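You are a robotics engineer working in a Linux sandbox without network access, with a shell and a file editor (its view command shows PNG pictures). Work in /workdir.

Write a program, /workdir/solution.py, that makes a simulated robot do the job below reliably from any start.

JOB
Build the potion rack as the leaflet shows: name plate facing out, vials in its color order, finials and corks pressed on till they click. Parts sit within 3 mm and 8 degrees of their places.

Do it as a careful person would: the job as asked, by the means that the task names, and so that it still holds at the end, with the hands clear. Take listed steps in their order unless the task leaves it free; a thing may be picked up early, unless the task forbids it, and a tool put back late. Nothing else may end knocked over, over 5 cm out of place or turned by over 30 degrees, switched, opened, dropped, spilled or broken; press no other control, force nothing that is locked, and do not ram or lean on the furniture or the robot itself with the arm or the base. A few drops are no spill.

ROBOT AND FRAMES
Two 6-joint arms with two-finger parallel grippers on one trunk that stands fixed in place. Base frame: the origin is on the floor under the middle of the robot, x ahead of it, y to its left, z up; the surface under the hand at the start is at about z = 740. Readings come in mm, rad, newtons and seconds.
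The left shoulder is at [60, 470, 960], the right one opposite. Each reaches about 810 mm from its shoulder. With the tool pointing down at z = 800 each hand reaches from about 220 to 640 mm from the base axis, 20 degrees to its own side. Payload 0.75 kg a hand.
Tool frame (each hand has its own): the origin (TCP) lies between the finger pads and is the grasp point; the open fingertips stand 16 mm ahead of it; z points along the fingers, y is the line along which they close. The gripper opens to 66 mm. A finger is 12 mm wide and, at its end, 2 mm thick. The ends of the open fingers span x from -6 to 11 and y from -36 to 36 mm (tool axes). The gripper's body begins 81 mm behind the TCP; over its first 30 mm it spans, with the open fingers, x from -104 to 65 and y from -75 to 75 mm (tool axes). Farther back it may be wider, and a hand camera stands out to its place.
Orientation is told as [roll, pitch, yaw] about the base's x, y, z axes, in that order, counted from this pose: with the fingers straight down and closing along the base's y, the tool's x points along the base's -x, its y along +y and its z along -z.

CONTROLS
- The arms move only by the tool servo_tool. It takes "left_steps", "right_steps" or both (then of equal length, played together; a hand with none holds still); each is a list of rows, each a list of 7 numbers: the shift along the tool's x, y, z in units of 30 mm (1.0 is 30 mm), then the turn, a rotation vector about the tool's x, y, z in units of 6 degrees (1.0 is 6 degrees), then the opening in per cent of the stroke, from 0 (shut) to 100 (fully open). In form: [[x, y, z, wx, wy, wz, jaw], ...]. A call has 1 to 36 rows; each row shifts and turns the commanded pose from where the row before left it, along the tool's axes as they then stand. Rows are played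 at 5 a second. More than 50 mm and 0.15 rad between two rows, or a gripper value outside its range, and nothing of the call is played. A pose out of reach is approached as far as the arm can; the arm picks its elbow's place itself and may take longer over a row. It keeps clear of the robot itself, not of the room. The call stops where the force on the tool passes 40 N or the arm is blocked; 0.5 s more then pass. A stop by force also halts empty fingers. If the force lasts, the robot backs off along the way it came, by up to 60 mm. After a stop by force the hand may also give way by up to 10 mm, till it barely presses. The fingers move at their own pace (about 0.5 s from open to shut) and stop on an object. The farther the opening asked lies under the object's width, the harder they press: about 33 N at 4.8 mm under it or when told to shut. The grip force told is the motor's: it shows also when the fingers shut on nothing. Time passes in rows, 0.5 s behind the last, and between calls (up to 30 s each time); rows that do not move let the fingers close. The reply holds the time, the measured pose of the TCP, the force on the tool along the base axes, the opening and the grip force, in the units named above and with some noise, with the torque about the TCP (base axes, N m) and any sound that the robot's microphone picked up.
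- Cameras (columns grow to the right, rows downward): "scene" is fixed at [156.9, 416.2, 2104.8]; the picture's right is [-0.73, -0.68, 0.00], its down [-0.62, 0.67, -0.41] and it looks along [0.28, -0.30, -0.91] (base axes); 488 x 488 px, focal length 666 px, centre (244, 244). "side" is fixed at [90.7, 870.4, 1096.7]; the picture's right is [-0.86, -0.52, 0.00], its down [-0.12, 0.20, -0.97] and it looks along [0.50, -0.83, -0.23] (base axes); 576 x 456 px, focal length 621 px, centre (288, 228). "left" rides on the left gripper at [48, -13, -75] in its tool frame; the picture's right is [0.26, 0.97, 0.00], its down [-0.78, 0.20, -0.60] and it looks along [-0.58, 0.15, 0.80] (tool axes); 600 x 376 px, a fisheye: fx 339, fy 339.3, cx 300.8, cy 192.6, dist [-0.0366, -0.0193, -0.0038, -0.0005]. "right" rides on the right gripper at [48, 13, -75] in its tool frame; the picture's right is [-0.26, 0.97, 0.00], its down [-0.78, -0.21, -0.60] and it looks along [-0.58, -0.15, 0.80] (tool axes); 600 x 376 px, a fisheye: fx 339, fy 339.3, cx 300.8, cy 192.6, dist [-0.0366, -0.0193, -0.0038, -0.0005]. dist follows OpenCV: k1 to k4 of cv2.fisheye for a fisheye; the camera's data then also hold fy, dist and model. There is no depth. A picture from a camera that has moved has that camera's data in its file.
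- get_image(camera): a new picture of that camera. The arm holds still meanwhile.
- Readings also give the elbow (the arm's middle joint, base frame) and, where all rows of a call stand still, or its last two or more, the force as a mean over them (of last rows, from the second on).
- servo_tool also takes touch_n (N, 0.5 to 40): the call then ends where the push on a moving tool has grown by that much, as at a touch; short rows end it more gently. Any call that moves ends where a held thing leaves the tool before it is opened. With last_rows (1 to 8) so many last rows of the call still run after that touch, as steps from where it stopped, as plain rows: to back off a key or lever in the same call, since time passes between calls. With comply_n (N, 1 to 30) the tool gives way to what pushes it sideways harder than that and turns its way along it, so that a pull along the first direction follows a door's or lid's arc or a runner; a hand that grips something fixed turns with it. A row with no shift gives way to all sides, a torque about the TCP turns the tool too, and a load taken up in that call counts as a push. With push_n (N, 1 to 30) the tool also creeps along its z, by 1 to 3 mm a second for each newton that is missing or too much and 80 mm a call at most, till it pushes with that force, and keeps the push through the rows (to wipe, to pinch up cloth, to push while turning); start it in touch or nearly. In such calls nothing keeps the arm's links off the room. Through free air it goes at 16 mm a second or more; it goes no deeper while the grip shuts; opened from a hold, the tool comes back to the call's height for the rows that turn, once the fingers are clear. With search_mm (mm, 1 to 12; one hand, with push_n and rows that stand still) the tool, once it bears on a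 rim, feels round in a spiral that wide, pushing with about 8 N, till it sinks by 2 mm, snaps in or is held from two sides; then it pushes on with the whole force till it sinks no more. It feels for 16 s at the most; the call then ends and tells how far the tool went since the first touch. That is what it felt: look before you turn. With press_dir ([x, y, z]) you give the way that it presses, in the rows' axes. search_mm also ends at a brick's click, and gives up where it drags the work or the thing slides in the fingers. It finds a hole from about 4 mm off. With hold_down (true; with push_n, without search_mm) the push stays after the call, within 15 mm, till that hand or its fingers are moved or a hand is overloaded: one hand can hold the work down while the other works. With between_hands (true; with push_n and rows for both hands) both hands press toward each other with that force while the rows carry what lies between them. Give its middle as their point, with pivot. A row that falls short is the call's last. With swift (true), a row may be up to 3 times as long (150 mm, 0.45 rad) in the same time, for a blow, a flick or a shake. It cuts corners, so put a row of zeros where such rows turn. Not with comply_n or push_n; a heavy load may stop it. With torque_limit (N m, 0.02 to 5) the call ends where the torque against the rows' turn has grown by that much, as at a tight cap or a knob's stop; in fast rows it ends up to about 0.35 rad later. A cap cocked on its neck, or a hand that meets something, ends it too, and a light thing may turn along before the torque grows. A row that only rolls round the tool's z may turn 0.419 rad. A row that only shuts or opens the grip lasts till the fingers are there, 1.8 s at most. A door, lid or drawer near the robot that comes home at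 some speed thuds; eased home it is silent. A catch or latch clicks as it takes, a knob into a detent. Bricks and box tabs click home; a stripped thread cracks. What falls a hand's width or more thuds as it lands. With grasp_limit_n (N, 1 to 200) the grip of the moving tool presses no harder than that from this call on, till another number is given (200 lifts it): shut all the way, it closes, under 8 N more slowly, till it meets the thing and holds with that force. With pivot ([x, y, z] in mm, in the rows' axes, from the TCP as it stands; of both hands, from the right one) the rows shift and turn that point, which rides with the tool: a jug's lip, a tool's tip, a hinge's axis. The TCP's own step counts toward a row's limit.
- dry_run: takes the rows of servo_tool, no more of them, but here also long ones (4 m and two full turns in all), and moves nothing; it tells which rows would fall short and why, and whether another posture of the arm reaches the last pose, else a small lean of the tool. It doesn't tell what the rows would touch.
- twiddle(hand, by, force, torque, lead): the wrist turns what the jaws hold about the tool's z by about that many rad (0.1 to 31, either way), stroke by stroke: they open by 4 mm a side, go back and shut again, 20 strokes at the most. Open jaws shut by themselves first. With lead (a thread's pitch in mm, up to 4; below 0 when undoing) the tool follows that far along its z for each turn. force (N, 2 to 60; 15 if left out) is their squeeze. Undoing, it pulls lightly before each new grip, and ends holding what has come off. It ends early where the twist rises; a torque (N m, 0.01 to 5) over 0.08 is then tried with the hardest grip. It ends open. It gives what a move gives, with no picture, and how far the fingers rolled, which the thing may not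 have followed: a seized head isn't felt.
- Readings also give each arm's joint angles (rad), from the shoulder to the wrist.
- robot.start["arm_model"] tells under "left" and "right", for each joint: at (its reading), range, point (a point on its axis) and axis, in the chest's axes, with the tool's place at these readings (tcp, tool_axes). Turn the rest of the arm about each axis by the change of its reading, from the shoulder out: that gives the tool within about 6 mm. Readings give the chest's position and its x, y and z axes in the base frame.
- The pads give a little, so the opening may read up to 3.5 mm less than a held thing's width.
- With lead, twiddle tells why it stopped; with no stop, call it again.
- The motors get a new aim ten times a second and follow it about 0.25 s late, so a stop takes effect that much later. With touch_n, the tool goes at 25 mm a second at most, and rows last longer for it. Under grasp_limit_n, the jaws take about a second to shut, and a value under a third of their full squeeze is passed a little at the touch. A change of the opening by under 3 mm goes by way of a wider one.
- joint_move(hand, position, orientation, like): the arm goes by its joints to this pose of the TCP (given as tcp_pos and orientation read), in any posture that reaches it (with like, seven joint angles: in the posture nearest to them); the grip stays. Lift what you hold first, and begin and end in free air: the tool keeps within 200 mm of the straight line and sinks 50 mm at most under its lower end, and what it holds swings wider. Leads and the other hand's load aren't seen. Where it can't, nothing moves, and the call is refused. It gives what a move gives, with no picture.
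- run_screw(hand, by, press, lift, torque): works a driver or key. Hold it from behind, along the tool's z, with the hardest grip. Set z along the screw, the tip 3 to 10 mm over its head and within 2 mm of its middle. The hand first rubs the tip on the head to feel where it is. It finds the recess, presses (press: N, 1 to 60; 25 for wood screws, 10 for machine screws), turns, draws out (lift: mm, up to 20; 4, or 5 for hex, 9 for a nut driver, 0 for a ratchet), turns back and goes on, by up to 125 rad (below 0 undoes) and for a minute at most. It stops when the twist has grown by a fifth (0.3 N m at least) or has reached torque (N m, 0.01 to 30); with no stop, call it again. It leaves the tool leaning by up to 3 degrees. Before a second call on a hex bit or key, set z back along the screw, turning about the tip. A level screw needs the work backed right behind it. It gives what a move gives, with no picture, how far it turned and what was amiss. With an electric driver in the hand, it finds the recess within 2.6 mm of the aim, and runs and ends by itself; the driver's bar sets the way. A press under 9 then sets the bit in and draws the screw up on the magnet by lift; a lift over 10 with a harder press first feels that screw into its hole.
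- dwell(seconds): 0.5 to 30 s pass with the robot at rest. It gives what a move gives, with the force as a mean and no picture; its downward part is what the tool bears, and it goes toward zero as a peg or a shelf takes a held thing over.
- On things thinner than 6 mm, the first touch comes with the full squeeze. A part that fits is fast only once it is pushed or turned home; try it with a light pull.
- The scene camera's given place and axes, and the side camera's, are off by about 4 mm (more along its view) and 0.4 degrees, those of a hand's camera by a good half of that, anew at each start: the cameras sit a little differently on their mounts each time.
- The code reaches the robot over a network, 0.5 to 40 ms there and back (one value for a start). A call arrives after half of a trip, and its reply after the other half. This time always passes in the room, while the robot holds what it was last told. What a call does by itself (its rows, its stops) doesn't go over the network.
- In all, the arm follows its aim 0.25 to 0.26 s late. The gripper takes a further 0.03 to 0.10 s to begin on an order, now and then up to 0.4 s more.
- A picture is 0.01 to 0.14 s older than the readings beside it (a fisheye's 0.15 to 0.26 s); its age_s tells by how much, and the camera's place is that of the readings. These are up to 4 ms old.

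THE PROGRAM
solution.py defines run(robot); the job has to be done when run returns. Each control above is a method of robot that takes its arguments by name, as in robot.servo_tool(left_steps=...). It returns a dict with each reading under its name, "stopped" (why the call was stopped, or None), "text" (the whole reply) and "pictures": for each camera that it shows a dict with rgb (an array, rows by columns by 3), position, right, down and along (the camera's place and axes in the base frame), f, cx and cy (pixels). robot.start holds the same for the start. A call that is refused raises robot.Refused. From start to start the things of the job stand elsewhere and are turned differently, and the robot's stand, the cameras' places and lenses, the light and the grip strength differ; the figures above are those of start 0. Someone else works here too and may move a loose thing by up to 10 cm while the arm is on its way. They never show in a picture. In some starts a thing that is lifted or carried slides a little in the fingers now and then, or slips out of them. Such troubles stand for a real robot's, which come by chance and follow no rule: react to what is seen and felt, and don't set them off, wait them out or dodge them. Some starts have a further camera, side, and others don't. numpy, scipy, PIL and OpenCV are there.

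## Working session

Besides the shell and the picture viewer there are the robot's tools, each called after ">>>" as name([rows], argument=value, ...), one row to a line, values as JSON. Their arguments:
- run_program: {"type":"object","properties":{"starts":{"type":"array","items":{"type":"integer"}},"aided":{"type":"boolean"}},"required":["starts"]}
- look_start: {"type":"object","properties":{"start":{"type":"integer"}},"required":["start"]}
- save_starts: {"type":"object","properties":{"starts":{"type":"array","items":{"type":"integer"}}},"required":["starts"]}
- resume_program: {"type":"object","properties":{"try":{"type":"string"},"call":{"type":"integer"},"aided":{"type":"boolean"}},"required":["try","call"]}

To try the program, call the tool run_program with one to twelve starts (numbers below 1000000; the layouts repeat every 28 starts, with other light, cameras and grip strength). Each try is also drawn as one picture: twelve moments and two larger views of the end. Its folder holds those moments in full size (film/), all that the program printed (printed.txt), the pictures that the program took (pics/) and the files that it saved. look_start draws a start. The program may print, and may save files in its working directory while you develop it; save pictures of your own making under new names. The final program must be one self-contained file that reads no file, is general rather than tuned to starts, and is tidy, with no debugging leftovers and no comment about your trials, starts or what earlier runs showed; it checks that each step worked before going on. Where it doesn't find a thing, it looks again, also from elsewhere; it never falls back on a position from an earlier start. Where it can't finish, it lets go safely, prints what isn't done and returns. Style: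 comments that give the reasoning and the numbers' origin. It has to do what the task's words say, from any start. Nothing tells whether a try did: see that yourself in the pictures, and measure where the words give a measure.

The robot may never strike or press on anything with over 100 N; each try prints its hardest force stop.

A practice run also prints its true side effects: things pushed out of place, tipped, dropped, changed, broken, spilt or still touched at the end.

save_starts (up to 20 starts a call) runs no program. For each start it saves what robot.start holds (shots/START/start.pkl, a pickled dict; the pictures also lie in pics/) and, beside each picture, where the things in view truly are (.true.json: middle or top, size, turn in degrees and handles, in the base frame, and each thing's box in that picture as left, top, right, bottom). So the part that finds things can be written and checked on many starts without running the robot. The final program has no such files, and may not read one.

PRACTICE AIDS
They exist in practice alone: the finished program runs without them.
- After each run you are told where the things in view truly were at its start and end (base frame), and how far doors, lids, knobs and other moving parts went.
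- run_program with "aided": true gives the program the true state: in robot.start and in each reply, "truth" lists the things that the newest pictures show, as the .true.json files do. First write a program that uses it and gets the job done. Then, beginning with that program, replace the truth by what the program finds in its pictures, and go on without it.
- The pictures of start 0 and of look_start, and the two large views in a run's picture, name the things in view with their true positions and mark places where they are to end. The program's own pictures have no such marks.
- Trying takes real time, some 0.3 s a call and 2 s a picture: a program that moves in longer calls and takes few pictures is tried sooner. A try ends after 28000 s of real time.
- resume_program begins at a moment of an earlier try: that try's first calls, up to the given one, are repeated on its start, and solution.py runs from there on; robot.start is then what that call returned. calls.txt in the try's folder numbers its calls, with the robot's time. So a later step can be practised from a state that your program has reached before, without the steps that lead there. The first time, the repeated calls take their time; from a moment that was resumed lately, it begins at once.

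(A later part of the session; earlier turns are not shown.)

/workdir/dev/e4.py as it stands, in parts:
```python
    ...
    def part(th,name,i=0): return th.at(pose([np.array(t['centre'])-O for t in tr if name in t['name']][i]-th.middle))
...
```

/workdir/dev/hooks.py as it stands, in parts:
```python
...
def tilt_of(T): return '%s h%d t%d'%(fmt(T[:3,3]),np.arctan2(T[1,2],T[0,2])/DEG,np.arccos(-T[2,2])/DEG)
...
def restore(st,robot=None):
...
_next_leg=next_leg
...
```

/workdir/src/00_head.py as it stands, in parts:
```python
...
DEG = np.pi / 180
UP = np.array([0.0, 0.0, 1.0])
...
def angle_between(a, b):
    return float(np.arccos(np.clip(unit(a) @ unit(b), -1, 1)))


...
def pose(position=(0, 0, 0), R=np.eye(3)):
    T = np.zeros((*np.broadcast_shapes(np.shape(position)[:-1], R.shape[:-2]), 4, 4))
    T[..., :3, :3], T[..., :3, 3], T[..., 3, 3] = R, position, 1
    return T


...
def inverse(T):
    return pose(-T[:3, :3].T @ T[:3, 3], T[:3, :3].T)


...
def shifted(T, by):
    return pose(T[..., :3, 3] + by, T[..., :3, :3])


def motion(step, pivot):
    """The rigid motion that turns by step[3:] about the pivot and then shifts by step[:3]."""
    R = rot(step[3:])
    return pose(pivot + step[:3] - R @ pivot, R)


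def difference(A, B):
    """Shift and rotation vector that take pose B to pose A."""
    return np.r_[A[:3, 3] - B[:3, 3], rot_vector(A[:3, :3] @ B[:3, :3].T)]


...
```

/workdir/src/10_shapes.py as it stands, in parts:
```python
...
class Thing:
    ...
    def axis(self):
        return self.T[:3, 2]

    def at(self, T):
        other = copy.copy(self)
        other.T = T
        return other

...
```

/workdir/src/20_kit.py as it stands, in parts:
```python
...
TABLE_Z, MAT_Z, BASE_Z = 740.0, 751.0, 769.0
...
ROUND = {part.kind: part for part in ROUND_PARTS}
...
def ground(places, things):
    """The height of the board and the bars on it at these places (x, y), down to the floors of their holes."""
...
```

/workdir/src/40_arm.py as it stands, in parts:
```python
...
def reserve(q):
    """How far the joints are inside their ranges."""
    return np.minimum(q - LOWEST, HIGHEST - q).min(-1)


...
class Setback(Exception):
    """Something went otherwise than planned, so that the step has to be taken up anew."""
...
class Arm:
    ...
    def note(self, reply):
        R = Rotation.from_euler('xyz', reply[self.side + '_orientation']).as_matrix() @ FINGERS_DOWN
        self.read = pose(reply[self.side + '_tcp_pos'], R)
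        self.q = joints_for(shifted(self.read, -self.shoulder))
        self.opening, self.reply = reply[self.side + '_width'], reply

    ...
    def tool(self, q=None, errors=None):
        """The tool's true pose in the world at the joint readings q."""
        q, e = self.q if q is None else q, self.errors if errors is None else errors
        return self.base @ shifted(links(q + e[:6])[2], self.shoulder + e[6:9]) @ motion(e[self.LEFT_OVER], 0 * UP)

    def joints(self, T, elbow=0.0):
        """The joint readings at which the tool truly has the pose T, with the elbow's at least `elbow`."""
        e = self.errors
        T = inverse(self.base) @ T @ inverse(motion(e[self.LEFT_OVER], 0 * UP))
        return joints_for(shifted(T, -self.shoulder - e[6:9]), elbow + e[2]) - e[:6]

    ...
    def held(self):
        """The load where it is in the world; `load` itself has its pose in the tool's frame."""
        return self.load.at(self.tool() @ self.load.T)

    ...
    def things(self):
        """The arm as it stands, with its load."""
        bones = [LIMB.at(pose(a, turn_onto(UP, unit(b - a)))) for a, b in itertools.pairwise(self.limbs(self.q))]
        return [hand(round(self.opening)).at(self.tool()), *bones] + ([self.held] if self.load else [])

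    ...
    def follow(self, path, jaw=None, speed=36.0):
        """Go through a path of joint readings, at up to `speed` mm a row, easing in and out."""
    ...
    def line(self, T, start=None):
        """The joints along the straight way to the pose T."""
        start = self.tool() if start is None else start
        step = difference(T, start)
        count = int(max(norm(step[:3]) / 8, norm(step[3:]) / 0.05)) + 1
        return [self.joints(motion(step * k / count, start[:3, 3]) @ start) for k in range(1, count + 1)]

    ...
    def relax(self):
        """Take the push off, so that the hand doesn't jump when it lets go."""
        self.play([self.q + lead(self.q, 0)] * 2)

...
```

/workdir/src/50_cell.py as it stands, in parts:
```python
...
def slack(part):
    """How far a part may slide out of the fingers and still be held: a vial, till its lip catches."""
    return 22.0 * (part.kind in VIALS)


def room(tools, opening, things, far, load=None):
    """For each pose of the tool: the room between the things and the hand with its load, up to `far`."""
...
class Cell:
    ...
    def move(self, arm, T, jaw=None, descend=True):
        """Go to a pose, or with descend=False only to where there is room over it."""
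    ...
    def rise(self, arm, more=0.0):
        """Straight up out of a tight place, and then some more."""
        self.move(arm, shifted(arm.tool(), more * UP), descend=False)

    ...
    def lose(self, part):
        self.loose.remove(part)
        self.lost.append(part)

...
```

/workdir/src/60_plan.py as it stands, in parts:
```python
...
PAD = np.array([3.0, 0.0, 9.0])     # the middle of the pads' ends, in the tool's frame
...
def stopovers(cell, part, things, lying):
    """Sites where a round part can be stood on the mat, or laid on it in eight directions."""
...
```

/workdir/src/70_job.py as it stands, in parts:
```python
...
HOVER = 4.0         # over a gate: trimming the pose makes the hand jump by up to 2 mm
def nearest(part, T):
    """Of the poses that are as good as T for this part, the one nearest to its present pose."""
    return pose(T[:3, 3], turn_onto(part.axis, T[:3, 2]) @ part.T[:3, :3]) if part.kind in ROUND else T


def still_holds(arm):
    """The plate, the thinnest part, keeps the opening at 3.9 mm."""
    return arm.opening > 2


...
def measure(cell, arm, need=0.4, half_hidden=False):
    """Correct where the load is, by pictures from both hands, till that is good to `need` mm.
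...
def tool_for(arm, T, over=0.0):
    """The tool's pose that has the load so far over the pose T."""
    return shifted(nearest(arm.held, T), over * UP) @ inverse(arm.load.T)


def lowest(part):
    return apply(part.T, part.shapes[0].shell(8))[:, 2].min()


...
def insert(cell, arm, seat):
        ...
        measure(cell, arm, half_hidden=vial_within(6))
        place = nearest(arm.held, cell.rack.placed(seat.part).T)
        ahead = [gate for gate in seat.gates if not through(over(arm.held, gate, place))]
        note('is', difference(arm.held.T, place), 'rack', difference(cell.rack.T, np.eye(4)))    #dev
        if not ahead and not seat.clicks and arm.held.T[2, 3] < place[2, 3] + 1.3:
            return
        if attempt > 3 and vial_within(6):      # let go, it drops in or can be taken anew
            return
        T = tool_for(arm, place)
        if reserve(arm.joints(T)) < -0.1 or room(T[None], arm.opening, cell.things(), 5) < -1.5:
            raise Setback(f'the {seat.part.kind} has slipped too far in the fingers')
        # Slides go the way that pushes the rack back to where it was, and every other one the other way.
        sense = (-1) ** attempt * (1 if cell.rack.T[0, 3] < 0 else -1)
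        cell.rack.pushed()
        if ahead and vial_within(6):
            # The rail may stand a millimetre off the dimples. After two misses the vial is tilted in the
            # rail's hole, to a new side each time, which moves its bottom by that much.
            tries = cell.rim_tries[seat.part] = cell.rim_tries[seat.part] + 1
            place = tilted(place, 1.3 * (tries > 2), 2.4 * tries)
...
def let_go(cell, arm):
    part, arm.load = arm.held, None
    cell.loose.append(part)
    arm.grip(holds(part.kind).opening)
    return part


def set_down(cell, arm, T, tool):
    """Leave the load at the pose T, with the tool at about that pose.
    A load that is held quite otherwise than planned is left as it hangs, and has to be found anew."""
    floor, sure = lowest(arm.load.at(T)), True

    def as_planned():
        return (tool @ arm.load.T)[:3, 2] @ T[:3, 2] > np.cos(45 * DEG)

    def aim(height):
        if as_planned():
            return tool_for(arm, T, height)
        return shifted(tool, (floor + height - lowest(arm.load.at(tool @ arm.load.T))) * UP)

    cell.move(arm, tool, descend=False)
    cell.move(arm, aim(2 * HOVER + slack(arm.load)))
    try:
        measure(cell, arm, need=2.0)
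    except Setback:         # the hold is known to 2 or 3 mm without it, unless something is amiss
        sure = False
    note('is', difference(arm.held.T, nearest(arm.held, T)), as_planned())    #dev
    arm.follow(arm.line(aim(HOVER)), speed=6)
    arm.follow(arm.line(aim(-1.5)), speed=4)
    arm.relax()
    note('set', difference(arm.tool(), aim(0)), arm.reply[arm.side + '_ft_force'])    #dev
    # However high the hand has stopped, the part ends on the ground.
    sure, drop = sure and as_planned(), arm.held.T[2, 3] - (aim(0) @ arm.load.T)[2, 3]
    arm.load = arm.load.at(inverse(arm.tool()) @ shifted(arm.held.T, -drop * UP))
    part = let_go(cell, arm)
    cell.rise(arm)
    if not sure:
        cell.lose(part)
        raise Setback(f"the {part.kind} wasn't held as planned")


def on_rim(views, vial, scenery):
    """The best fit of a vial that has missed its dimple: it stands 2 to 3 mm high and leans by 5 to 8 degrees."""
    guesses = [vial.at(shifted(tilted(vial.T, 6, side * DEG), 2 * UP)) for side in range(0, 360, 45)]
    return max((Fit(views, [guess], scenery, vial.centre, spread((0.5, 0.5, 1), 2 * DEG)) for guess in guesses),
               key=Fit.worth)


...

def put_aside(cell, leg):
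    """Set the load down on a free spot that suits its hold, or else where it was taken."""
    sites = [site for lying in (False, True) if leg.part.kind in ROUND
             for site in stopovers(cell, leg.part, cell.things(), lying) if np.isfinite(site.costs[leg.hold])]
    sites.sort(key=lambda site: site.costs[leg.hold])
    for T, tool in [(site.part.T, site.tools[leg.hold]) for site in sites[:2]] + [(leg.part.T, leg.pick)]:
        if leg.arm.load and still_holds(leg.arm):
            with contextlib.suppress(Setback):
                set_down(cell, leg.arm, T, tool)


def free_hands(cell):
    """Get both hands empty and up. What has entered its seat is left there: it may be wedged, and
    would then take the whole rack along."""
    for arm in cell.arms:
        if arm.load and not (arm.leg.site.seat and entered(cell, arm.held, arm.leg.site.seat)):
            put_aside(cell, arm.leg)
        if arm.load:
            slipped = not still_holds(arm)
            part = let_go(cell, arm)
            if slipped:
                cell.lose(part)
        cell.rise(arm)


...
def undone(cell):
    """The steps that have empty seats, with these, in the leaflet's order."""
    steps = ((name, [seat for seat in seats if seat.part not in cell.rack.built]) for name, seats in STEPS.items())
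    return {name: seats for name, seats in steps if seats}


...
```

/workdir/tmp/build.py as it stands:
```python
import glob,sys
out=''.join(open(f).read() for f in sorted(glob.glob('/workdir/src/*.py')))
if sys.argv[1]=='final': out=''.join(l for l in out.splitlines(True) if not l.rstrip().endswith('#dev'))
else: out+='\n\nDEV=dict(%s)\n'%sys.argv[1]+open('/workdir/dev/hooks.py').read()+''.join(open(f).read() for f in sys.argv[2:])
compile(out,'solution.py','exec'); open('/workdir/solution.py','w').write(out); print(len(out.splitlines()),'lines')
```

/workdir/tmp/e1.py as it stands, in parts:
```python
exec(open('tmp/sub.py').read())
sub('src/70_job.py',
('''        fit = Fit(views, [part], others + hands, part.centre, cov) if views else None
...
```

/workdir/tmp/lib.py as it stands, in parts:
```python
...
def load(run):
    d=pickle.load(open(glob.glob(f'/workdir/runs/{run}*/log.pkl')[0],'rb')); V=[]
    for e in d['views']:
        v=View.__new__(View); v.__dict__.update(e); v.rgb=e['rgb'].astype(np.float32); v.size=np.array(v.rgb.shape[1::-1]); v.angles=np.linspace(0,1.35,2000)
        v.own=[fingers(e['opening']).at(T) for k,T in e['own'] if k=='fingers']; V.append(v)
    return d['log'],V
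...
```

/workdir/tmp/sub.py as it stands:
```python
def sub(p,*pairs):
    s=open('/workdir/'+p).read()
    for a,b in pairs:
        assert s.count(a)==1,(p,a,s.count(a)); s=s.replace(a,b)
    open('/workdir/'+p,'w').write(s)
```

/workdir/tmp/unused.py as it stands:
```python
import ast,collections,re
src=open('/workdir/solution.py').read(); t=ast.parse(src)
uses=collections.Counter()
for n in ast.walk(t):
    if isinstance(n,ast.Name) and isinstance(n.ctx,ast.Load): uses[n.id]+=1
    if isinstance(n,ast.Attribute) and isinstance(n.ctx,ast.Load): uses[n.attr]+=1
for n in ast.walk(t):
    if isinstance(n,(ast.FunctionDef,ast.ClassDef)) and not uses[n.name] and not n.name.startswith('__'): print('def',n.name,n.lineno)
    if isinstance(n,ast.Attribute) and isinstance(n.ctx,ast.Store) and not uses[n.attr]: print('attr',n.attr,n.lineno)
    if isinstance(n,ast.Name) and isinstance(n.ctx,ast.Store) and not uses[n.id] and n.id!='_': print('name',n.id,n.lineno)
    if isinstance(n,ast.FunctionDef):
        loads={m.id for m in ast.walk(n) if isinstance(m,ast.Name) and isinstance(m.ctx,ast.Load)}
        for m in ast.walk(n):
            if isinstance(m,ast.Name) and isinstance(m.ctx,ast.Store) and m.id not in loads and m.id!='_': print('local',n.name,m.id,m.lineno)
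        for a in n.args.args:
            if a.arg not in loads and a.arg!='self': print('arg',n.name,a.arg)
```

View /workdir/tmp/a.png

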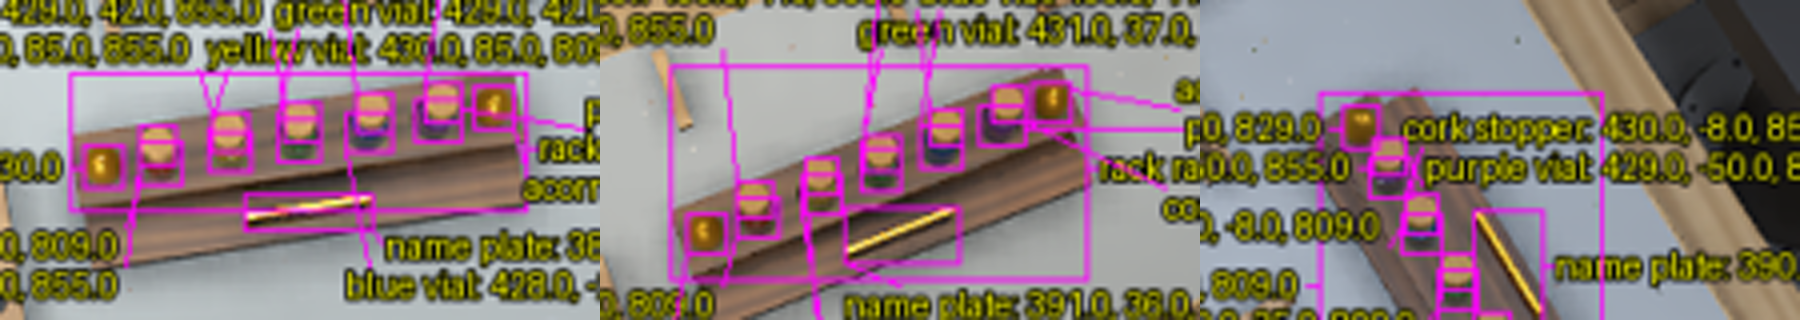

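```bash
cd /workdir; cat > tmp/t152.py <<'E'
import pickle,glob,collections
def unpickle(f):
    f=open(f,'rb')
    while True:
        try: yield pickle.load(f)
        except (EOFError,pickle.UnpicklingError): return
for r in sorted(glob.glob('/workdir/runs/032_start*'))[:8]:
    out=[]; last=None
    for e in unpickle(r+'/calls.pkl'):
        z=tuple(t['centre'][2] for t in e['r'].get('truth') or [] if 'finial' in t['name'] and 826<t['centre'][2]<834)
        s='SNAP' if 'snap' in e['r']['text'] else ''
        if z and z!=last or s and len(out)<14: out.append('%d%s%s'%(e['n'],z,s))
        last=z or last
    print(r[-3:],' '.join(out[:12]))
E
python3 tmp/t152.py | cut -c1-330
```

```text
197 219(830.0,) 220(829.0,)SNAP 265(829.0, 829.0) 266(829.0,) 303(829.0, 830.0) 304(829.0, 829.0)SNAP 330(829.0, 830.0) 331(830.0, 830.0) 332(829.0, 829.0) 485(829.0, 829.0)SNAP 513(829.0, 829.0)SNAP 536(829.0, 829.0)SNAP
199 306(833.0,) 307(829.0,)SNAP 335(829.0, 829.0)SNAP 518(829.0, 829.0)SNAP 546(829.0, 829.0)SNAP 572(829.0, 829.0)SNAP 603(829.0, 829.0)SNAP 648(829.0, 829.0)SNAP
201 221(831.0,) 222(830.0,) 223(829.0,)SNAP 255(829.0, 833.0) 256(829.0, 830.0) 257(829.0, 829.0)SNAP 258(829.0, 830.0) 259(829.0, 829.0) 306(830.0, 829.0) 307(830.0, 830.0) 318(829.0, 829.0) 708(829.0, 829.0)SNAP
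204 266(829.0,)SNAP 307(829.0, 830.0) 308(829.0, 829.0)SNAP 541(829.0, 829.0)SNAP 566(829.0, 829.0)SNAP 591(829.0, 829.0)SNAP 621(829.0, 829.0)SNAP 669(829.0, 829.0)SNAP
206 246(830.0,) 247(829.0,)SNAP 293(830.0, 829.0) 294(829.0, 829.0)SNAP 321(830.0, 829.0) 322(829.0, 829.0) 395(830.0, 830.0) 397(829.0, 829.0) 532(829.0, 829.0)SNAP 556(829.0, 829.0)SNAP 585(829.0, 829.0)SNAP 611(829.0, 829.0)SNAP
209 225(831.0,) 226(830.0,) 227(829.0,)SNAP 252(830.0, 829.0) 253(829.0, 829.0)SNAP 333(830.0, 829.0) 334(829.0, 829.0) 567(829.0, 829.0)SNAP 595(829.0, 829.0)SNAP 622(829.0, 829.0)SNAP 648(829.0, 829.0)SNAP 679(829.0, 829.0)SNAP
211 271(832.0,) 272(829.0,)SNAP 303(829.0, 833.0) 304(829.0, 830.0) 305(829.0, 829.0)SNAP 333(829.0, 830.0) 334(829.0, 829.0) 396(830.0, 830.0) 397(829.0, 829.0) 446(830.0, 830.0) 447(829.0, 829.0) 523(829.0, 829.0)SNAP
219 252(833.0,) 253(829.0,)SNAP 295(829.0, 829.0)SNAP 533(829.0, 829.0)SNAP 556(829.0, 829.0)SNAP 588(829.0, 829.0)SNAP 615(829.0, 829.0)SNAP 646(829.0, 829.0)SNAP
```

```bash
cd /workdir; cat > tmp/e2.py <<'E'
exec(open('tmp/sub.py').read())
sub('src/70_job.py',
('''def lowest(part):
''','''def feasible(cell, arm, tool):
    """Whether the hand gets to a pose that was not planned but follows from how its load hangs."""
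    return reserve(arm.joints(tool)) > -0.1 and room(tool[None], arm.opening, cell.things(), 5) > -1.5


def lowest(part):
'''),
('''        T = tool_for(arm, place)
        if reserve(arm.joints(T)) < -0.1 or room(T[None], arm.opening, cell.things(), 5) < -1.5:
''','''        if not feasible(cell, arm, tool_for(arm, place)):
'''),
('''def set_down(cell, arm, T, tool):
    """Leave the load at the pose T, with the tool at about that pose.
    A load that is held quite otherwise than planned is left as it hangs, and has to be found anew."""
    floor, sure = lowest(arm.load.at(T)), True

    def as_planned():
        return (tool @ arm.load.T)[:3, 2] @ T[:3, 2] > np.cos(45 * DEG)

    def aim(height):
        if as_planned():
''','''def can_right(cell, arm, T, tool):
    """Whether the hand, from the pose `tool`, can turn its load into the pose T, however it has swung.
    The pose is tried 3 mm high: by a lying part the fingertips may brush the mat."""
    hanging = arm.load.at(tool @ arm.load.T)
    righted = shifted(nearest(hanging, T), 3 * UP) @ inverse(arm.load.T)
    return hanging.axis @ T[:3, 2] > np.cos(45 * DEG) and feasible(cell, arm, righted)


def set_down(cell, arm, T, tool):
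    """Leave the load at the pose T, with the tool at about that pose.
    A load that is held quite otherwise than planned is left as it hangs, and has to be found anew."""
    floor, sure, as_planned = lowest(arm.load.at(T)), True, can_right(cell, arm, T, tool)

    def aim(height):
        if as_planned:
'''),
('''    note('is', difference(arm.held.T, nearest(arm.held, T)), as_planned())    #dev
''','''    as_planned = can_right(cell, arm, T, tool)
    note('is', difference(arm.held.T, nearest(arm.held, T)), as_planned)    #dev
'''),
('''sure and as_planned(), arm''','''sure and as_planned, arm'''),
('''    sites.sort(key=lambda site: site.costs[leg.hold])
''','''    sites.sort(key=lambda site: (not can_right(cell, leg.arm, site.part.T, site.tools[leg.hold]), site.costs[leg.hold]))
'''))
E
python3 tmp/e2.py; awk 'length>120' src/*.py | grep -v '#dev'; sed -n '/^def can_right/,/^def on_rim/p' src/70_job.py; sed -n '/def joints/,/^    def /p' src/40_arm.py; sed -n '/^def reserve/,/^def /p' src/40_arm.py
```

```text
def can_right(cell, arm, T, tool):
    """Whether the hand, from the pose `tool`, can turn its load into the pose T, however it has swung.
    The pose is tried 3 mm high: by a lying part the fingertips may brush the mat."""
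    hanging = arm.load.at(tool @ arm.load.T)
    righted = shifted(nearest(hanging, T), 3 * UP) @ inverse(arm.load.T)
    return hanging.axis @ T[:3, 2] > np.cos(45 * DEG) and feasible(cell, arm, righted)


def set_down(cell, arm, T, tool):
    """Leave the load at the pose T, with the tool at about that pose.
    A load that is held quite otherwise than planned is left as it hangs, and has to be found anew."""
    floor, sure, as_planned = lowest(arm.load.at(T)), True, can_right(cell, arm, T, tool)

    def aim(height):
        if as_planned:
            return tool_for(arm, T, height)
        return shifted(tool, (floor + height - lowest(arm.load.at(tool @ arm.load.T))) * UP)

    cell.move(arm, tool, descend=False)
    cell.move(arm, aim(2 * HOVER + slack(arm.load)))
    try:
        measure(cell, arm, need=2.0)
    except Setback:         # the hold is known to 2 or 3 mm without it, unless something is amiss
        sure = False
    as_planned = can_right(cell, arm, T, tool)
    note('is', difference(arm.held.T, nearest(arm.held, T)), as_planned)    #dev
    arm.follow(arm.line(aim(HOVER)), speed=6)
    arm.follow(arm.line(aim(-1.5)), speed=4)
    arm.relax()
    note('set', difference(arm.tool(), aim(0)), arm.reply[arm.side + '_ft_force'])    #dev
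    # However high the hand has stopped, the part ends on the ground.
    sure, drop = sure and as_planned, arm.held.T[2, 3] - (aim(0) @ arm.load.T)[2, 3]
    arm.load = arm.load.at(inverse(arm.tool()) @ shifted(arm.held.T, -drop * UP))
    part = let_go(cell, arm)
    cell.rise(arm)
    if not sure:
        cell.lose(part)
        raise Setback(f"the {part.kind} wasn't held as planned")


def on_rim(views, vial, scenery):
def joints_for(T, elbow=CRANK):
    """The joints that give the tool this pose; where it is out of reach, the elbow is as straight as allowed."""
    wrist = T[..., :3, 3] - T[..., :3, 2] * HAND
    turn = np.arctan2(wrist[..., 1], wrist[..., 0])
    bend = np.arccos(np.clip((norm(wrist) ** 2 - UPPER_ARM ** 2 - FOREARM ** 2) / (2 * UPPER_ARM * FOREARM), -1, 1))
    bend = np.maximum(bend, elbow - CRANK)
    lean = (np.arctan2(norm(wrist[..., :2]), wrist[..., 2])
            - np.arctan2(FOREARM * np.sin(bend), UPPER_ARM + FOREARM * np.cos(bend)))
    M = (rot_z(turn) @ rot_y(lean + bend)).swapaxes(-1, -2) @ T[..., :3, :3]
    return np.stack([turn, lean - CRANK, bend + CRANK, np.arctan2(M[..., 1, 2], M[..., 0, 2]),
                     np.arccos(np.clip(M[..., 2, 2], -1, 1)), np.arctan2(M[..., 2, 1], -M[..., 2, 0])], -1)


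def reserve(q):
    """How far the joints are inside their ranges."""
    return np.minimum(q - LOWEST, HIGHEST - q).min(-1)


def pointing(heading, tilt):
    """The tool's axes with the fingers tilted from straight down towards a heading, the camera behind them."""
    return rot_z(heading) @ rot_y(-tilt) @ FINGERS_DOWN


def lead(q, direction):
    """How far the command stands ahead of a joint that has just moved in that direction (+1, -1).

    Measured on slow ramps. Friction and sag grow with the load, so with the reach of the wrist.
    """
    far = (norm(links(q)[1][:2]) - 390) / 170
    forward = np.array([0.1, 0.5 - 0.35 * max(far, -0.3), 0.4 + 0.15 * far, 0.15, 0.15, 0.2])
    backward = np.array([0.1, 0.9 + 0.85 * max(far, -0.7), 0.4 - 0.2 * far, 0.15, 0.15, 0.2])
    return DEG * ((forward - backward) + direction * (forward + backward)) / 2


# A joint at rest breaks free this much beyond its lead, and then jumps by about as much.
STICK = DEG * np.array([0.15, 0.3, 0.3, 0.3, 0.3, 0.3])
# N mm for each rad that the command lies beyond a blocked joint; measured by pushing on the board.
STIFFNESS = 1000 * np.array([90, 310, 360, 70, 68, 25])


class Setback(Exception):
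    """Something went otherwise than planned, so that the step has to be taken up anew."""


def slopes_of(function, x):
    """How the pose that a function gives changes with each of its arguments."""
    here = function(x)
    return np.array([difference(function(x + 1e-5 * e), here) / 1e-5 for e in np.eye(len(x))]).T


class Arm:
    """Moves one arm, and learns from its camera where its tool truly is.

    The readings are off as if each joint had an offset and the shoulder stood elsewhere. `errors`
    holds these (6 and 3 numbers), the camera's error on its mount (6), what is left over in the
    present posture (6) and how far the rack has slid (6). A Kalman filter refines them with each
    picture of the board.
    """
    MOUNT, LEFT_OVER, SLIDE = slice(9, 15), slice(15, 21), slice(21, 27)
    LEFT_OVER_SPREAD = spread(0.6, 0.2 * DEG)
    JOINTS_SPREAD = np.diag(np.r_[[2.2 * DEG] * 6, 10, 10, 6, [0] * 18] ** 2)      # before the first picture
    SHOVE_SPREAD = np.diag(np.r_[[0] * 21, 8, 8, 0, 0, 0, 3 * DEG] ** 2)           # when something has hit the rack

    def __init__(self, robot, side):
    def joints(self, T, elbow=0.0):
        """The joint readings at which the tool truly has the pose T, with the elbow's at least `elbow`."""
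        e = self.errors
        T = inverse(self.base) @ T @ inverse(motion(e[self.LEFT_OVER], 0 * UP))
        return joints_for(shifted(T, -self.shoulder - e[6:9]), elbow + e[2]) - e[:6]

    def limbs(self, q):
def reserve(q):
    """How far the joints are inside their ranges."""
    return np.minimum(q - LOWEST, HIGHEST - q).min(-1)


def pointing(heading, tilt):
```

```bash
cd /workdir; python3 - <<'E'
s=open('src/70_job.py').read()
a=s.index('def can_right('); b=s.index('def on_rim(')
s=s[:a]+'''def landing(cell, arm, T, tool):
    """The tool's pose in which to let the load go, and whether the load then has the pose T.
    If it has swung too far for that, the hand only comes down from the pose `tool`, as far as there is room."""
    hanging = arm.load.at(tool @ arm.load.T)
    righted = nearest(hanging, T) @ inverse(arm.load.T)
    # By a lying part the fingertips may brush the mat, so the room is tried 3 mm higher.
    if hanging.axis @ T[:3, 2] > np.cos(45 * DEG) and feasible(cell, arm, shifted(righted, 3 * UP)):
        return righted, True
    tools = shifted(tool, (lowest(arm.load.at(T)) - lowest(hanging) + np.arange(0, 100, 2))[:, None] * UP)
    return tools[np.argmax(room(tools, arm.opening, cell.things(), 5) >= 0)], False


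def set_down(cell, arm, T, tool):
    """Leave the load at the pose T, with the tool at about that pose.
    A load that is held quite otherwise than planned is left as it hangs, and has to be found anew."""
    sure = True
    cell.move(arm, tool, descend=False)
    cell.move(arm, shifted(landing(cell, arm, T, tool)[0], (2 * HOVER + slack(arm.load)) * UP))
    try:
        measure(cell, arm, need=2.0)
    except Setback:         # the hold is known to 2 or 3 mm without it, unless something is amiss
        sure = False
    down, as_planned = landing(cell, arm, T, tool)
    note('is', difference(arm.held.T, nearest(arm.held, T)), as_planned)    #dev
    arm.follow(arm.line(shifted(down, HOVER * UP)), speed=6)
    arm.follow(arm.line(shifted(down, -1.5 * UP)), speed=4)
    arm.relax()
    note('set', difference(arm.tool(), down), arm.reply[arm.side + '_ft_force'])    #dev
    # However high the hand has stopped, the part ends on the ground.
    drop = arm.held.T[2, 3] - (down @ arm.load.T)[2, 3]
    arm.load = arm.load.at(inverse(arm.tool()) @ shifted(arm.held.T, -drop * UP))
    part = let_go(cell, arm)
    cell.rise(arm)
    if not (sure and as_planned):
        cell.lose(part)
        raise Setback(f"the {part.kind} wasn't held as planned")


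'''+s[b:]
a=s.index('def put_aside('); b=s.index('def free_hands(')
s=s[:a]+'''def put_aside(cell, leg):
    """Set the load down on a free spot that suits its hold, or else where it was taken."""
    sites = [site for lying in (False, True) if leg.part.kind in ROUND
             for site in stopovers(cell, leg.part, cell.things(), lying) if np.isfinite(site.costs[leg.hold])]
    places = [(site.part.T, site.tools[leg.hold]) for site in sorted(sites, key=lambda site: site.costs[leg.hold])]
    places.sort(key=lambda place: not landing(cell, leg.arm, *place)[1])
    for place in places[:2] + [(leg.part.T, leg.pick)]:
        if leg.arm.load and still_holds(leg.arm):
            with contextlib.suppress(Setback):
                set_down(cell, leg.arm, *place)


'''+s[b:]
open('src/70_job.py','w').write(s)
E
awk 'length>120' src/*.py | grep -v '#dev'; cat tmp/lib.py | head -12; grep -n "restore(" tmp/*.py | head -3
cat > tmp/t153.py <<'E'
import glob,sys,re,os
exec(''.join(open(f).read() for f in sorted(glob.glob('/workdir/src/*.py')))+'\nDEV={}\n'+open('/workdir/dev/hooks.py').read())
rng=np.random.default_rng(0)
for r in sorted(glob.glob('/workdir/runs/032_start*'))[int(sys.argv[1])::2]:
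    N=[int(l.split()[0]) for l in open(r+'/log.txt') if '== PLAN' in l and ' spot ' in l][:5]
    for st in unpickle(r+'/states.pkl'):
        if st['n'] in N:
            N.remove(st['n']); cell=restore(st); seats=next(iter(undone(cell).values())); leg=_next_leg(cell,seats)
            if leg.site.seat: continue
            arm=leg.arm; cell.loose.remove(leg.part); G=inverse(leg.pick)@leg.part.T; ok=[]; err=[]
            for dz,piv in((0,0),(-2,0),(-3,4),(-3,-4),(-5,0),(2,8),(2,-8)):
                arm.load=leg.part.at(motion(np.r_[0,0,dz,0,piv*DEG,0],PAD)@G); down,a=landing(cell,arm,leg.site.part.T,leg.put); ok.append(int(a))
                if not dz: err=difference(down,leg.put)
            print(r[-3:],st['n'],leg.part.kind,'lying' if abs(leg.site.part.axis[2])<.3 else 'up',ok,err.round(1),flush=True)
E
export OMP_NUM_THREADS=1; (timeout 500 python3 tmp/t153.py 0 > tmp/o0.txt 2>&1 &  timeout 500 python3 tmp/t153.py 1 > tmp/o1.txt 2>&1; wait); cat tmp/o0.txt tmp/o1.txt | cut -c1-110 | awk '{$1="";$2=""; print}' | sort | uniq -c
```

```text
import glob,pickle,sys,time,json
for _f in sorted(glob.glob('/workdir/src/*.py')): exec(compile(open(_f).read(),_f,'exec'))
np.set_printoptions(precision=2,suppress=True,linewidth=200)
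sys.path.append('/workdir/tmp')
from plot import plot,grid
from truth import truth
def start(s): return pickle.load(open(f'/workdir/shots/{s}/start.pkl','rb'))
def origin(s): r=[t for t in truth(s%28) if t['name']=='rack rail'][0]['centre']; return np.array([r[0]-120,r[1]-25,0.])
def read_pose(r,h): return pose(r[h+'_tcp_pos'],Rotation.from_euler('xyz',r[h+'_orientation']).as_matrix()@np.diag([-1.,1,-1]))
def draw(v,fits=(),sc=1,box=None,gamma=1,text=None):
    x0,y0,x1,y1=box or (0,0,*v.size)
    M=np.array([[sc,0,(0.5-x0)*sc-.5],[0,sc,(0.5-y0)*sc-.5]],np.float32)
tmp/t60.py:4:    cell=restore(st); t=time.time()
tmp/t65.py:2:r=sys.argv[1]; C={e['n']:e for e in unpickle(rundir(r)+'/calls.pkl')}; cell=restore(list(unpickle(rundir(r)+'/states.pkl'))[0]); D=list(unpickle(rundir(r)+'/views.pkl'))
tmp/t71.py:3:cell=restore(st)
      1   blue up [1, 1, 1, 1, 1, 1, 1] [ 0. -0. 0. 0. -0. 0.]
      1   blue up [1, 1, 1, 1, 1, 1, 1] [ 0. -0. 0. 0. 0. 0.]
      3   blue up [1, 1, 1, 1, 1, 1, 1] [-0. -0. 0. 0. -0. -0.]
      1   blue up [1, 1, 1, 1, 1, 1, 1] [-0. -0. 0. 0. 0. -0.]
      1   cork lying [1, 1, 1, 0, 1, 1, 0] [-0. -0. -0. -0. -0. 0.]
      1   cork lying [1, 1, 1, 0, 1, 1, 0] [-0. -0. -0. -0. 0. 0.]
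      1   cork lying [1, 1, 1, 1, 1, 0, 1] [-0. 0. -0. -0. -0. 0.]
      1   cork lying [1, 1, 1, 1, 1, 1, 0] [ 0. -0. -0. 0. -0. -0.]
      1   cork up [1, 1, 1, 1, 1, 1, 1] [ 0. -0. -0. 0. 0. 0.]
      1   cork up [1, 1, 1, 1, 1, 1, 1] [ 0. -0. 0. 0. 0. 0.]
      1   cork up [1, 1, 1, 1, 1, 1, 1] [-0. -0. 0. 0. -0. 0.]
      1   cork up [1, 1, 1, 1, 1, 1, 1] [-0. 0. 0. -0. -0. 0.]
      1   finial lying [1, 1, 1, 1, 1, 1, 1] [-0. -0. -0. -0. -0. 0.]
      2   finial up [1, 1, 1, 1, 1, 1, 1] [ 0. 0. -0. -0. 0. 0.]
      1   finial up [1, 1, 1, 1, 1, 1, 1] [ 0. 0. 0. -0. -0. -0.]
      2   finial up [1, 1, 1, 1, 1, 1, 1] [-0. -0. 0. 0. 0. 0.]
      1   green lying [1, 1, 1, 1, 1, 1, 1] [-0. -0. -0. -0. 0. -0.]
      3   post up [1, 1, 1, 1, 1, 1, 1] [-0. -0. 0. 0. -0. -0.]
      1   post up [1, 1, 1, 1, 1, 1, 1] [-0. -0. 0. 0. -0. 0.]
      1   post up [1, 1, 1, 1, 1, 1, 1] [-0. 0. 0. -0. -0. 0.]
      1   purple lying [1, 1, 1, 1, 1, 1, 1] [-0. 0. 0.1 0. -0. -0. ]
      1   purple lying [1, 1, 1, 1, 1, 1, 1] [-0.1 0.1 0.6 0. -0. -0. ]
      1   purple up [1, 1, 1, 1, 1, 1, 0] [-0. -0. 0. 0. -0. -0.]
      1   purple up [1, 1, 1, 1, 1, 1, 1] [ 0. -0. 0. 0. 0. -0.]
      2   purple up [1, 1, 1, 1, 1, 1, 1] [-0. -0. 0. 0. -0. 0.]
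      1   purple up [1, 1, 1, 1, 1, 1, 1] [-0. -0. 0. 0. 0. -0.]
      1   purple up [1, 1, 1, 1, 1, 1, 1] [-0. -0. 0. 0. 0. 0.]
      1   purple up [1, 1, 1, 1, 1, 1, 1] [-0. 0. 0. -0. -0. 0.]
      1   yellow up [1, 1, 1, 1, 1, 1, 1] [-0. 0. 0. -0. -0. -0.]
```

```bash
cd /workdir; cat > tmp/e3.py <<'E'
exec(open('tmp/sub.py').read())
sub('src/70_job.py',
('''    """The tool's pose in which to let the load go, and whether the load then has the pose T.
    If it has swung too far for that, the hand only comes down from the pose `tool`, as far as there is room."""
    hanging = arm.load.at(tool @ arm.load.T)
    righted = nearest(hanging, T) @ inverse(arm.load.T)
''','''    """The tool's pose in which to let the load go, and whether the load will then come to rest as at T.
    If the hand can't right it, it only comes down from the pose `tool`, as far as there is room."""
    hanging = arm.load.at(tool @ arm.load.T)
    righted, swing = nearest(hanging, T) @ inverse(arm.load.T), angle_between(hanging.axis, T[:3, 2])
'''),
('''    if hanging.axis @ T[:3, 2] > np.cos(45 * DEG) and feasible(''','''    if swing < 45 * DEG and feasible('''),
('''    return tools[np.argmax(room(tools, arm.opening, cell.things(), 5) >= 0)], False
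''','''    return tools[np.argmax(room(tools, arm.opening, cell.things(), 5) >= 0)], swing < 10 * DEG
'''),
('''    drop = arm.held.T[2, 3] - (down @ arm.load.T)[2, 3]
    arm.load = arm.load.at(inverse(arm.tool()) @ shifted(arm.held.T, -drop * UP))
''','''    rest = pose(np.r_[arm.held.T[:2, 3], T[2, 3]], nearest(arm.held, T)[:3, :3])
    arm.load = arm.load.at(inverse(arm.tool()) @ rest)
'''))
E
python3 tmp/e3.py; grep -n -A3 "^def angle_between" src/*.py; cat > tmp/t154.py <<'E'
import glob,sys,re,os
exec(''.join(open(f).read() for f in sorted(glob.glob('/workdir/src/*.py')))+'\nDEV={}\n'+open('/workdir/dev/hooks.py').read())
for r,key in (('032_start222','purple'),('032_start221','purple'),('032_start220','green'),('032_start219','red')):
    r='/workdir/runs/'+r
    n=[int(l.split()[0]) for l in open(r+'/log.txt') if '== PLAN '+key in l and 'SEAT' in l][0]
    st=[s for s in unpickle(r+'/states.pkl') if s['n']==n][0]; cell=restore(st); leg=_next_leg(cell,next(iter(undone(cell).values())))
    arm=leg.arm; cell.loose.remove(leg.part); G=inverse(leg.pick)@leg.part.T
    sites=[site for lying in (False, True) for site in stopovers(cell, leg.part, cell.things(), lying) if np.isfinite(site.costs[leg.hold])]
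    for piv in(-60,-40,-20,0,20,40,60):
        t=time.time(); arm.load=leg.part.at(motion(np.r_[0,0,0,0,piv*DEG,0],PAD)@G)
        places=[(site.part.T, site.tools[leg.hold]) for site in sorted(sites, key=lambda site: site.costs[leg.hold])]
        first=places[0]; places.sort(key=lambda place: not landing(cell, leg.arm, *place)[1])
        down,ok=landing(cell,arm,*places[0]); h=arm.load.at(down@arm.load.T)
        old=nearest(arm.load.at(first[1]@arm.load.T),first[0])@inverse(arm.load.T)
        print(r[-3:],key,len(sites),'piv',piv,ok,tilt_of(down),'room %.1f'%room(down[None],arm.opening,cell.things(),20)[0],'low %.1f'%(lowest(h)-MAT_Z),'tilt %d'%(angle_between(h.axis,UP)/DEG),'old room %.1f'%room(old[None],arm.opening,cell.things(),20)[0],'%.1fs'%(time.time()-t),flush=True)
E
OMP_NUM_THREADS=1 timeout 400 python3 tmp/t154.py
```

```text
src/00_head.py:35:def angle_between(a, b):
src/00_head.py-36-    return float(np.arccos(np.clip(unit(a) @ unit(b), -1, 1)))
src/00_head.py-37-
src/00_head.py-38-
222 purple 6 piv -60 False [-117.1 -216.0 802.7] h0 t37 room 20.0 low 0.0 tilt 59 old room 20.0 0.1s
222 purple 6 piv -40 True [-110.6 -216.0 822.9] h-179 t2 room 20.0 low -0.0 tilt 0 old room 20.0 0.0s
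222 purple 6 piv -20 True [-113.8 -216.0 823.5] h0 t17 room 20.0 low -0.0 tilt 0 old room 20.0 0.0s
222 purple 6 piv 0 True [-117.1 -216.0 823.0] h0 t37 room 20.0 low -0.0 tilt 0 old room 20.0 0.0s
222 purple 6 piv 20 True [-120.0 -216.0 821.4] h0 t57 room 20.0 low -0.0 tilt 0 old room 20.0 0.0s
222 purple 6 piv 40 True [-136.9 61.1 772.1] h45 t12 room 5.1 low 0.0 tilt 89 old room -8.3 0.1s
222 purple 6 piv 60 False [-117.1 -216.0 802.7] h0 t37 room 20.0 low 0.0 tilt 59 old room -49.8 0.1s
221 purple 3 piv -60 False [-111.0 0.0 802.8] h0 t0 room 20.0 low 0.0 tilt 59 old room -13.3 0.0s
221 purple 3 piv -40 True [-105.9 -78.0 819.0] h-179 t39 room 3.6 low -0.0 tilt 0 old room -0.4 0.0s
221 purple 3 piv -20 True [-108.1 -0.0 821.4] h-179 t19 room 20.0 low -0.0 tilt 0 old room 20.0 0.0s
221 purple 3 piv 0 True [-111.0 0.0 823.0] h-75 t0 room 20.0 low -0.0 tilt 0 old room 20.0 0.0s
221 purple 3 piv 20 True [-114.3 -0.0 823.5] h0 t20 room 20.0 low -0.0 tilt 0 old room 20.0 0.0s
221 purple 3 piv 40 True [-117.5 -0.0 822.8] h0 t39 room 20.0 low -0.0 tilt 0 old room 20.0 0.0s
221 purple 3 piv 60 False [-111.0 0.0 802.8] h0 t0 room 20.0 low 0.0 tilt 59 old room 20.0 0.0s
220 green 4 piv -60 False [-114.7 0.0 803.0] h0 t22 room 20.0 low 0.0 tilt 60 old room 11.9 0.0s
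220 green 4 piv -40 True [-108.4 78.0 821.7] h179 t17 room 20.0 low -0.0 tilt 0 old room 20.0 0.0s
220 green 4 piv -20 True [-111.4 0.0 823.1] h0 t2 room 20.0 low -0.0 tilt 0 old room 20.0 0.0s
220 green 4 piv 0 True [-114.7 -0.0 823.5] h0 t22 room 20.0 low -0.0 tilt 0 old room 20.0 0.0s
220 green 4 piv 20 True [-117.9 0.0 822.7] h0 t42 room 20.0 low -0.0 tilt 0 old room 20.0 0.0s
220 green 4 piv 40 True [-120.6 0.0 820.8] h0 t62 room 20.0 low -0.0 tilt 0 old room 20.0 0.0s
220 green 4 piv 60 False [-114.7 0.0 803.0] h0 t22 room 20.0 low 0.0 tilt 59 old room -24.0 0.0s
219 red 2 piv -60 False [-110.4 2.1 802.0] h-150 t7 room 20.0 low 0.0 tilt 59 old room -11.4 0.0s
219 red 2 piv -40 False [-110.4 2.1 815.9] h-150 t7 room 20.0 low 0.0 tilt 39 old room -6.0 0.0s
219 red 2 piv -20 True [-108.1 3.4 820.6] h-149 t27 room 20.0 low -0.0 tilt 0 old room 20.0 0.0s
219 red 2 piv 0 True [-110.4 2.1 822.5] h-149 t7 room 20.0 low -0.0 tilt 0 old room 20.0 0.0s
219 red 2 piv 20 True [-113.2 0.5 823.4] h29 t12 room 20.0 low -0.0 tilt 0 old room 20.0 0.0s
219 red 2 piv 40 True [-116.0 -1.2 823.2] h29 t32 room 20.0 low -0.0 tilt 0 old room 20.0 0.0s
219 red 2 piv 60 False [-110.4 2.1 802.0] h-150 t7 room 20.0 low 0.0 tilt 59 old room 20.0 0.0s
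```

```bash
cd /workdir; for r in runs/01[6-9]_start* runs/02[0-8]_start* runs/03[0-3]_start*; do [ -f $r/log.txt ] && awk -v r=$r '/== PLAN/{k=$5} /TEXT/ && /pop/{print substr(r,6),k,$0}' $r/log.txt; done | cut -c1-150 | head -30; grep -n -E "sounds|snapped" src/*.py | cut -c1-170; sed -n '/def note/,/def /p' src/40_arm.py; sed -n '/def snapped/,/def /p' src/40_arm.py
```

```text
017_start13 cork  522   948 TEXT heard: pop
017_start13 cork  528   954 TEXT heard: pop
017_start13 cork  537   963 TEXT heard: pop
017_start13 cork  542   968 TEXT heard: pop
017_start13 cork  625  1074 TEXT heard: pop
017_start13 cork  633  1083 TEXT heard: pop
017_start13 cork  641  1091 TEXT heard: pop
017_start13 cork  648  1098 TEXT heard: pop
017_start13 cork  738  1215 TEXT heard: pop
017_start13 cork  746  1223 TEXT heard: pop
017_start14 cork  539   950 TEXT heard: pop, pop, thud
017_start22 cork  518   934 TEXT heard: pop
017_start22 cork  525   941 TEXT heard: pop
017_start22 cork  532   948 TEXT heard: pop
017_start22 cork  540   956 TEXT heard: pop
017_start22 cork  549   966 TEXT heard: pop
017_start22 cork  555   972 TEXT heard: pop
020_start104 cork  507   945 TEXT heard: pop
026_start141 cork  533   962 TEXT heard: pop
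src/40_arm.py:96:        self.aim, self.jaw, self.sounds = self.q.copy(), self.opening, []
src/40_arm.py:115:    def snapped(self):
src/40_arm.py:117:        return self.sounds[-1:] in (['snap'], ['click'])
src/40_arm.py:245:            self.sounds += re.findall(r'\b(?:snap|click|pop)\b', self.reply['text'])
src/50_cell.py:81:        self.arms[0].sounds = self.arms[1].sounds
src/70_job.py:216:        if not arm.snapped and -5 < arm.held.T[2, 3] - place[2, 3] < 14:
src/70_job.py:363:        arm.sounds.append('nothing yet')
src/70_job.py:374:    home = arm.snapped if seat.clicks else seen.T[2, 3] < place[2, 3] + 1.2
    def note(self, reply):
        R = Rotation.from_euler('xyz', reply[self.side + '_orientation']).as_matrix() @ FINGERS_DOWN
        self.read = pose(reply[self.side + '_tcp_pos'], R)
        self.q = joints_for(shifted(self.read, -self.shoulder))
        self.opening, self.reply = reply[self.side + '_width'], reply

    @property
    def snapped(self):
    def snapped(self):
        """Whether the load was heard to snap on, and not to pop off again."""
        return self.sounds[-1:] in (['snap'], ['click'])

    # Where things truly are

    def tool(self, q=None, errors=None):
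```

```bash
cd /workdir; python3 tmp/build.py final; awk 'length>120' solution.py; python3 tmp/unused.py; cp solution.py tmp/final_035.py; rm -rf src_bak10; cp -r src src_bak10; diff tmp/final_034.py solution.py | grep -c '^[<>]'
```

```text
2249 lines
def run 2238
arg edges eye
51
```

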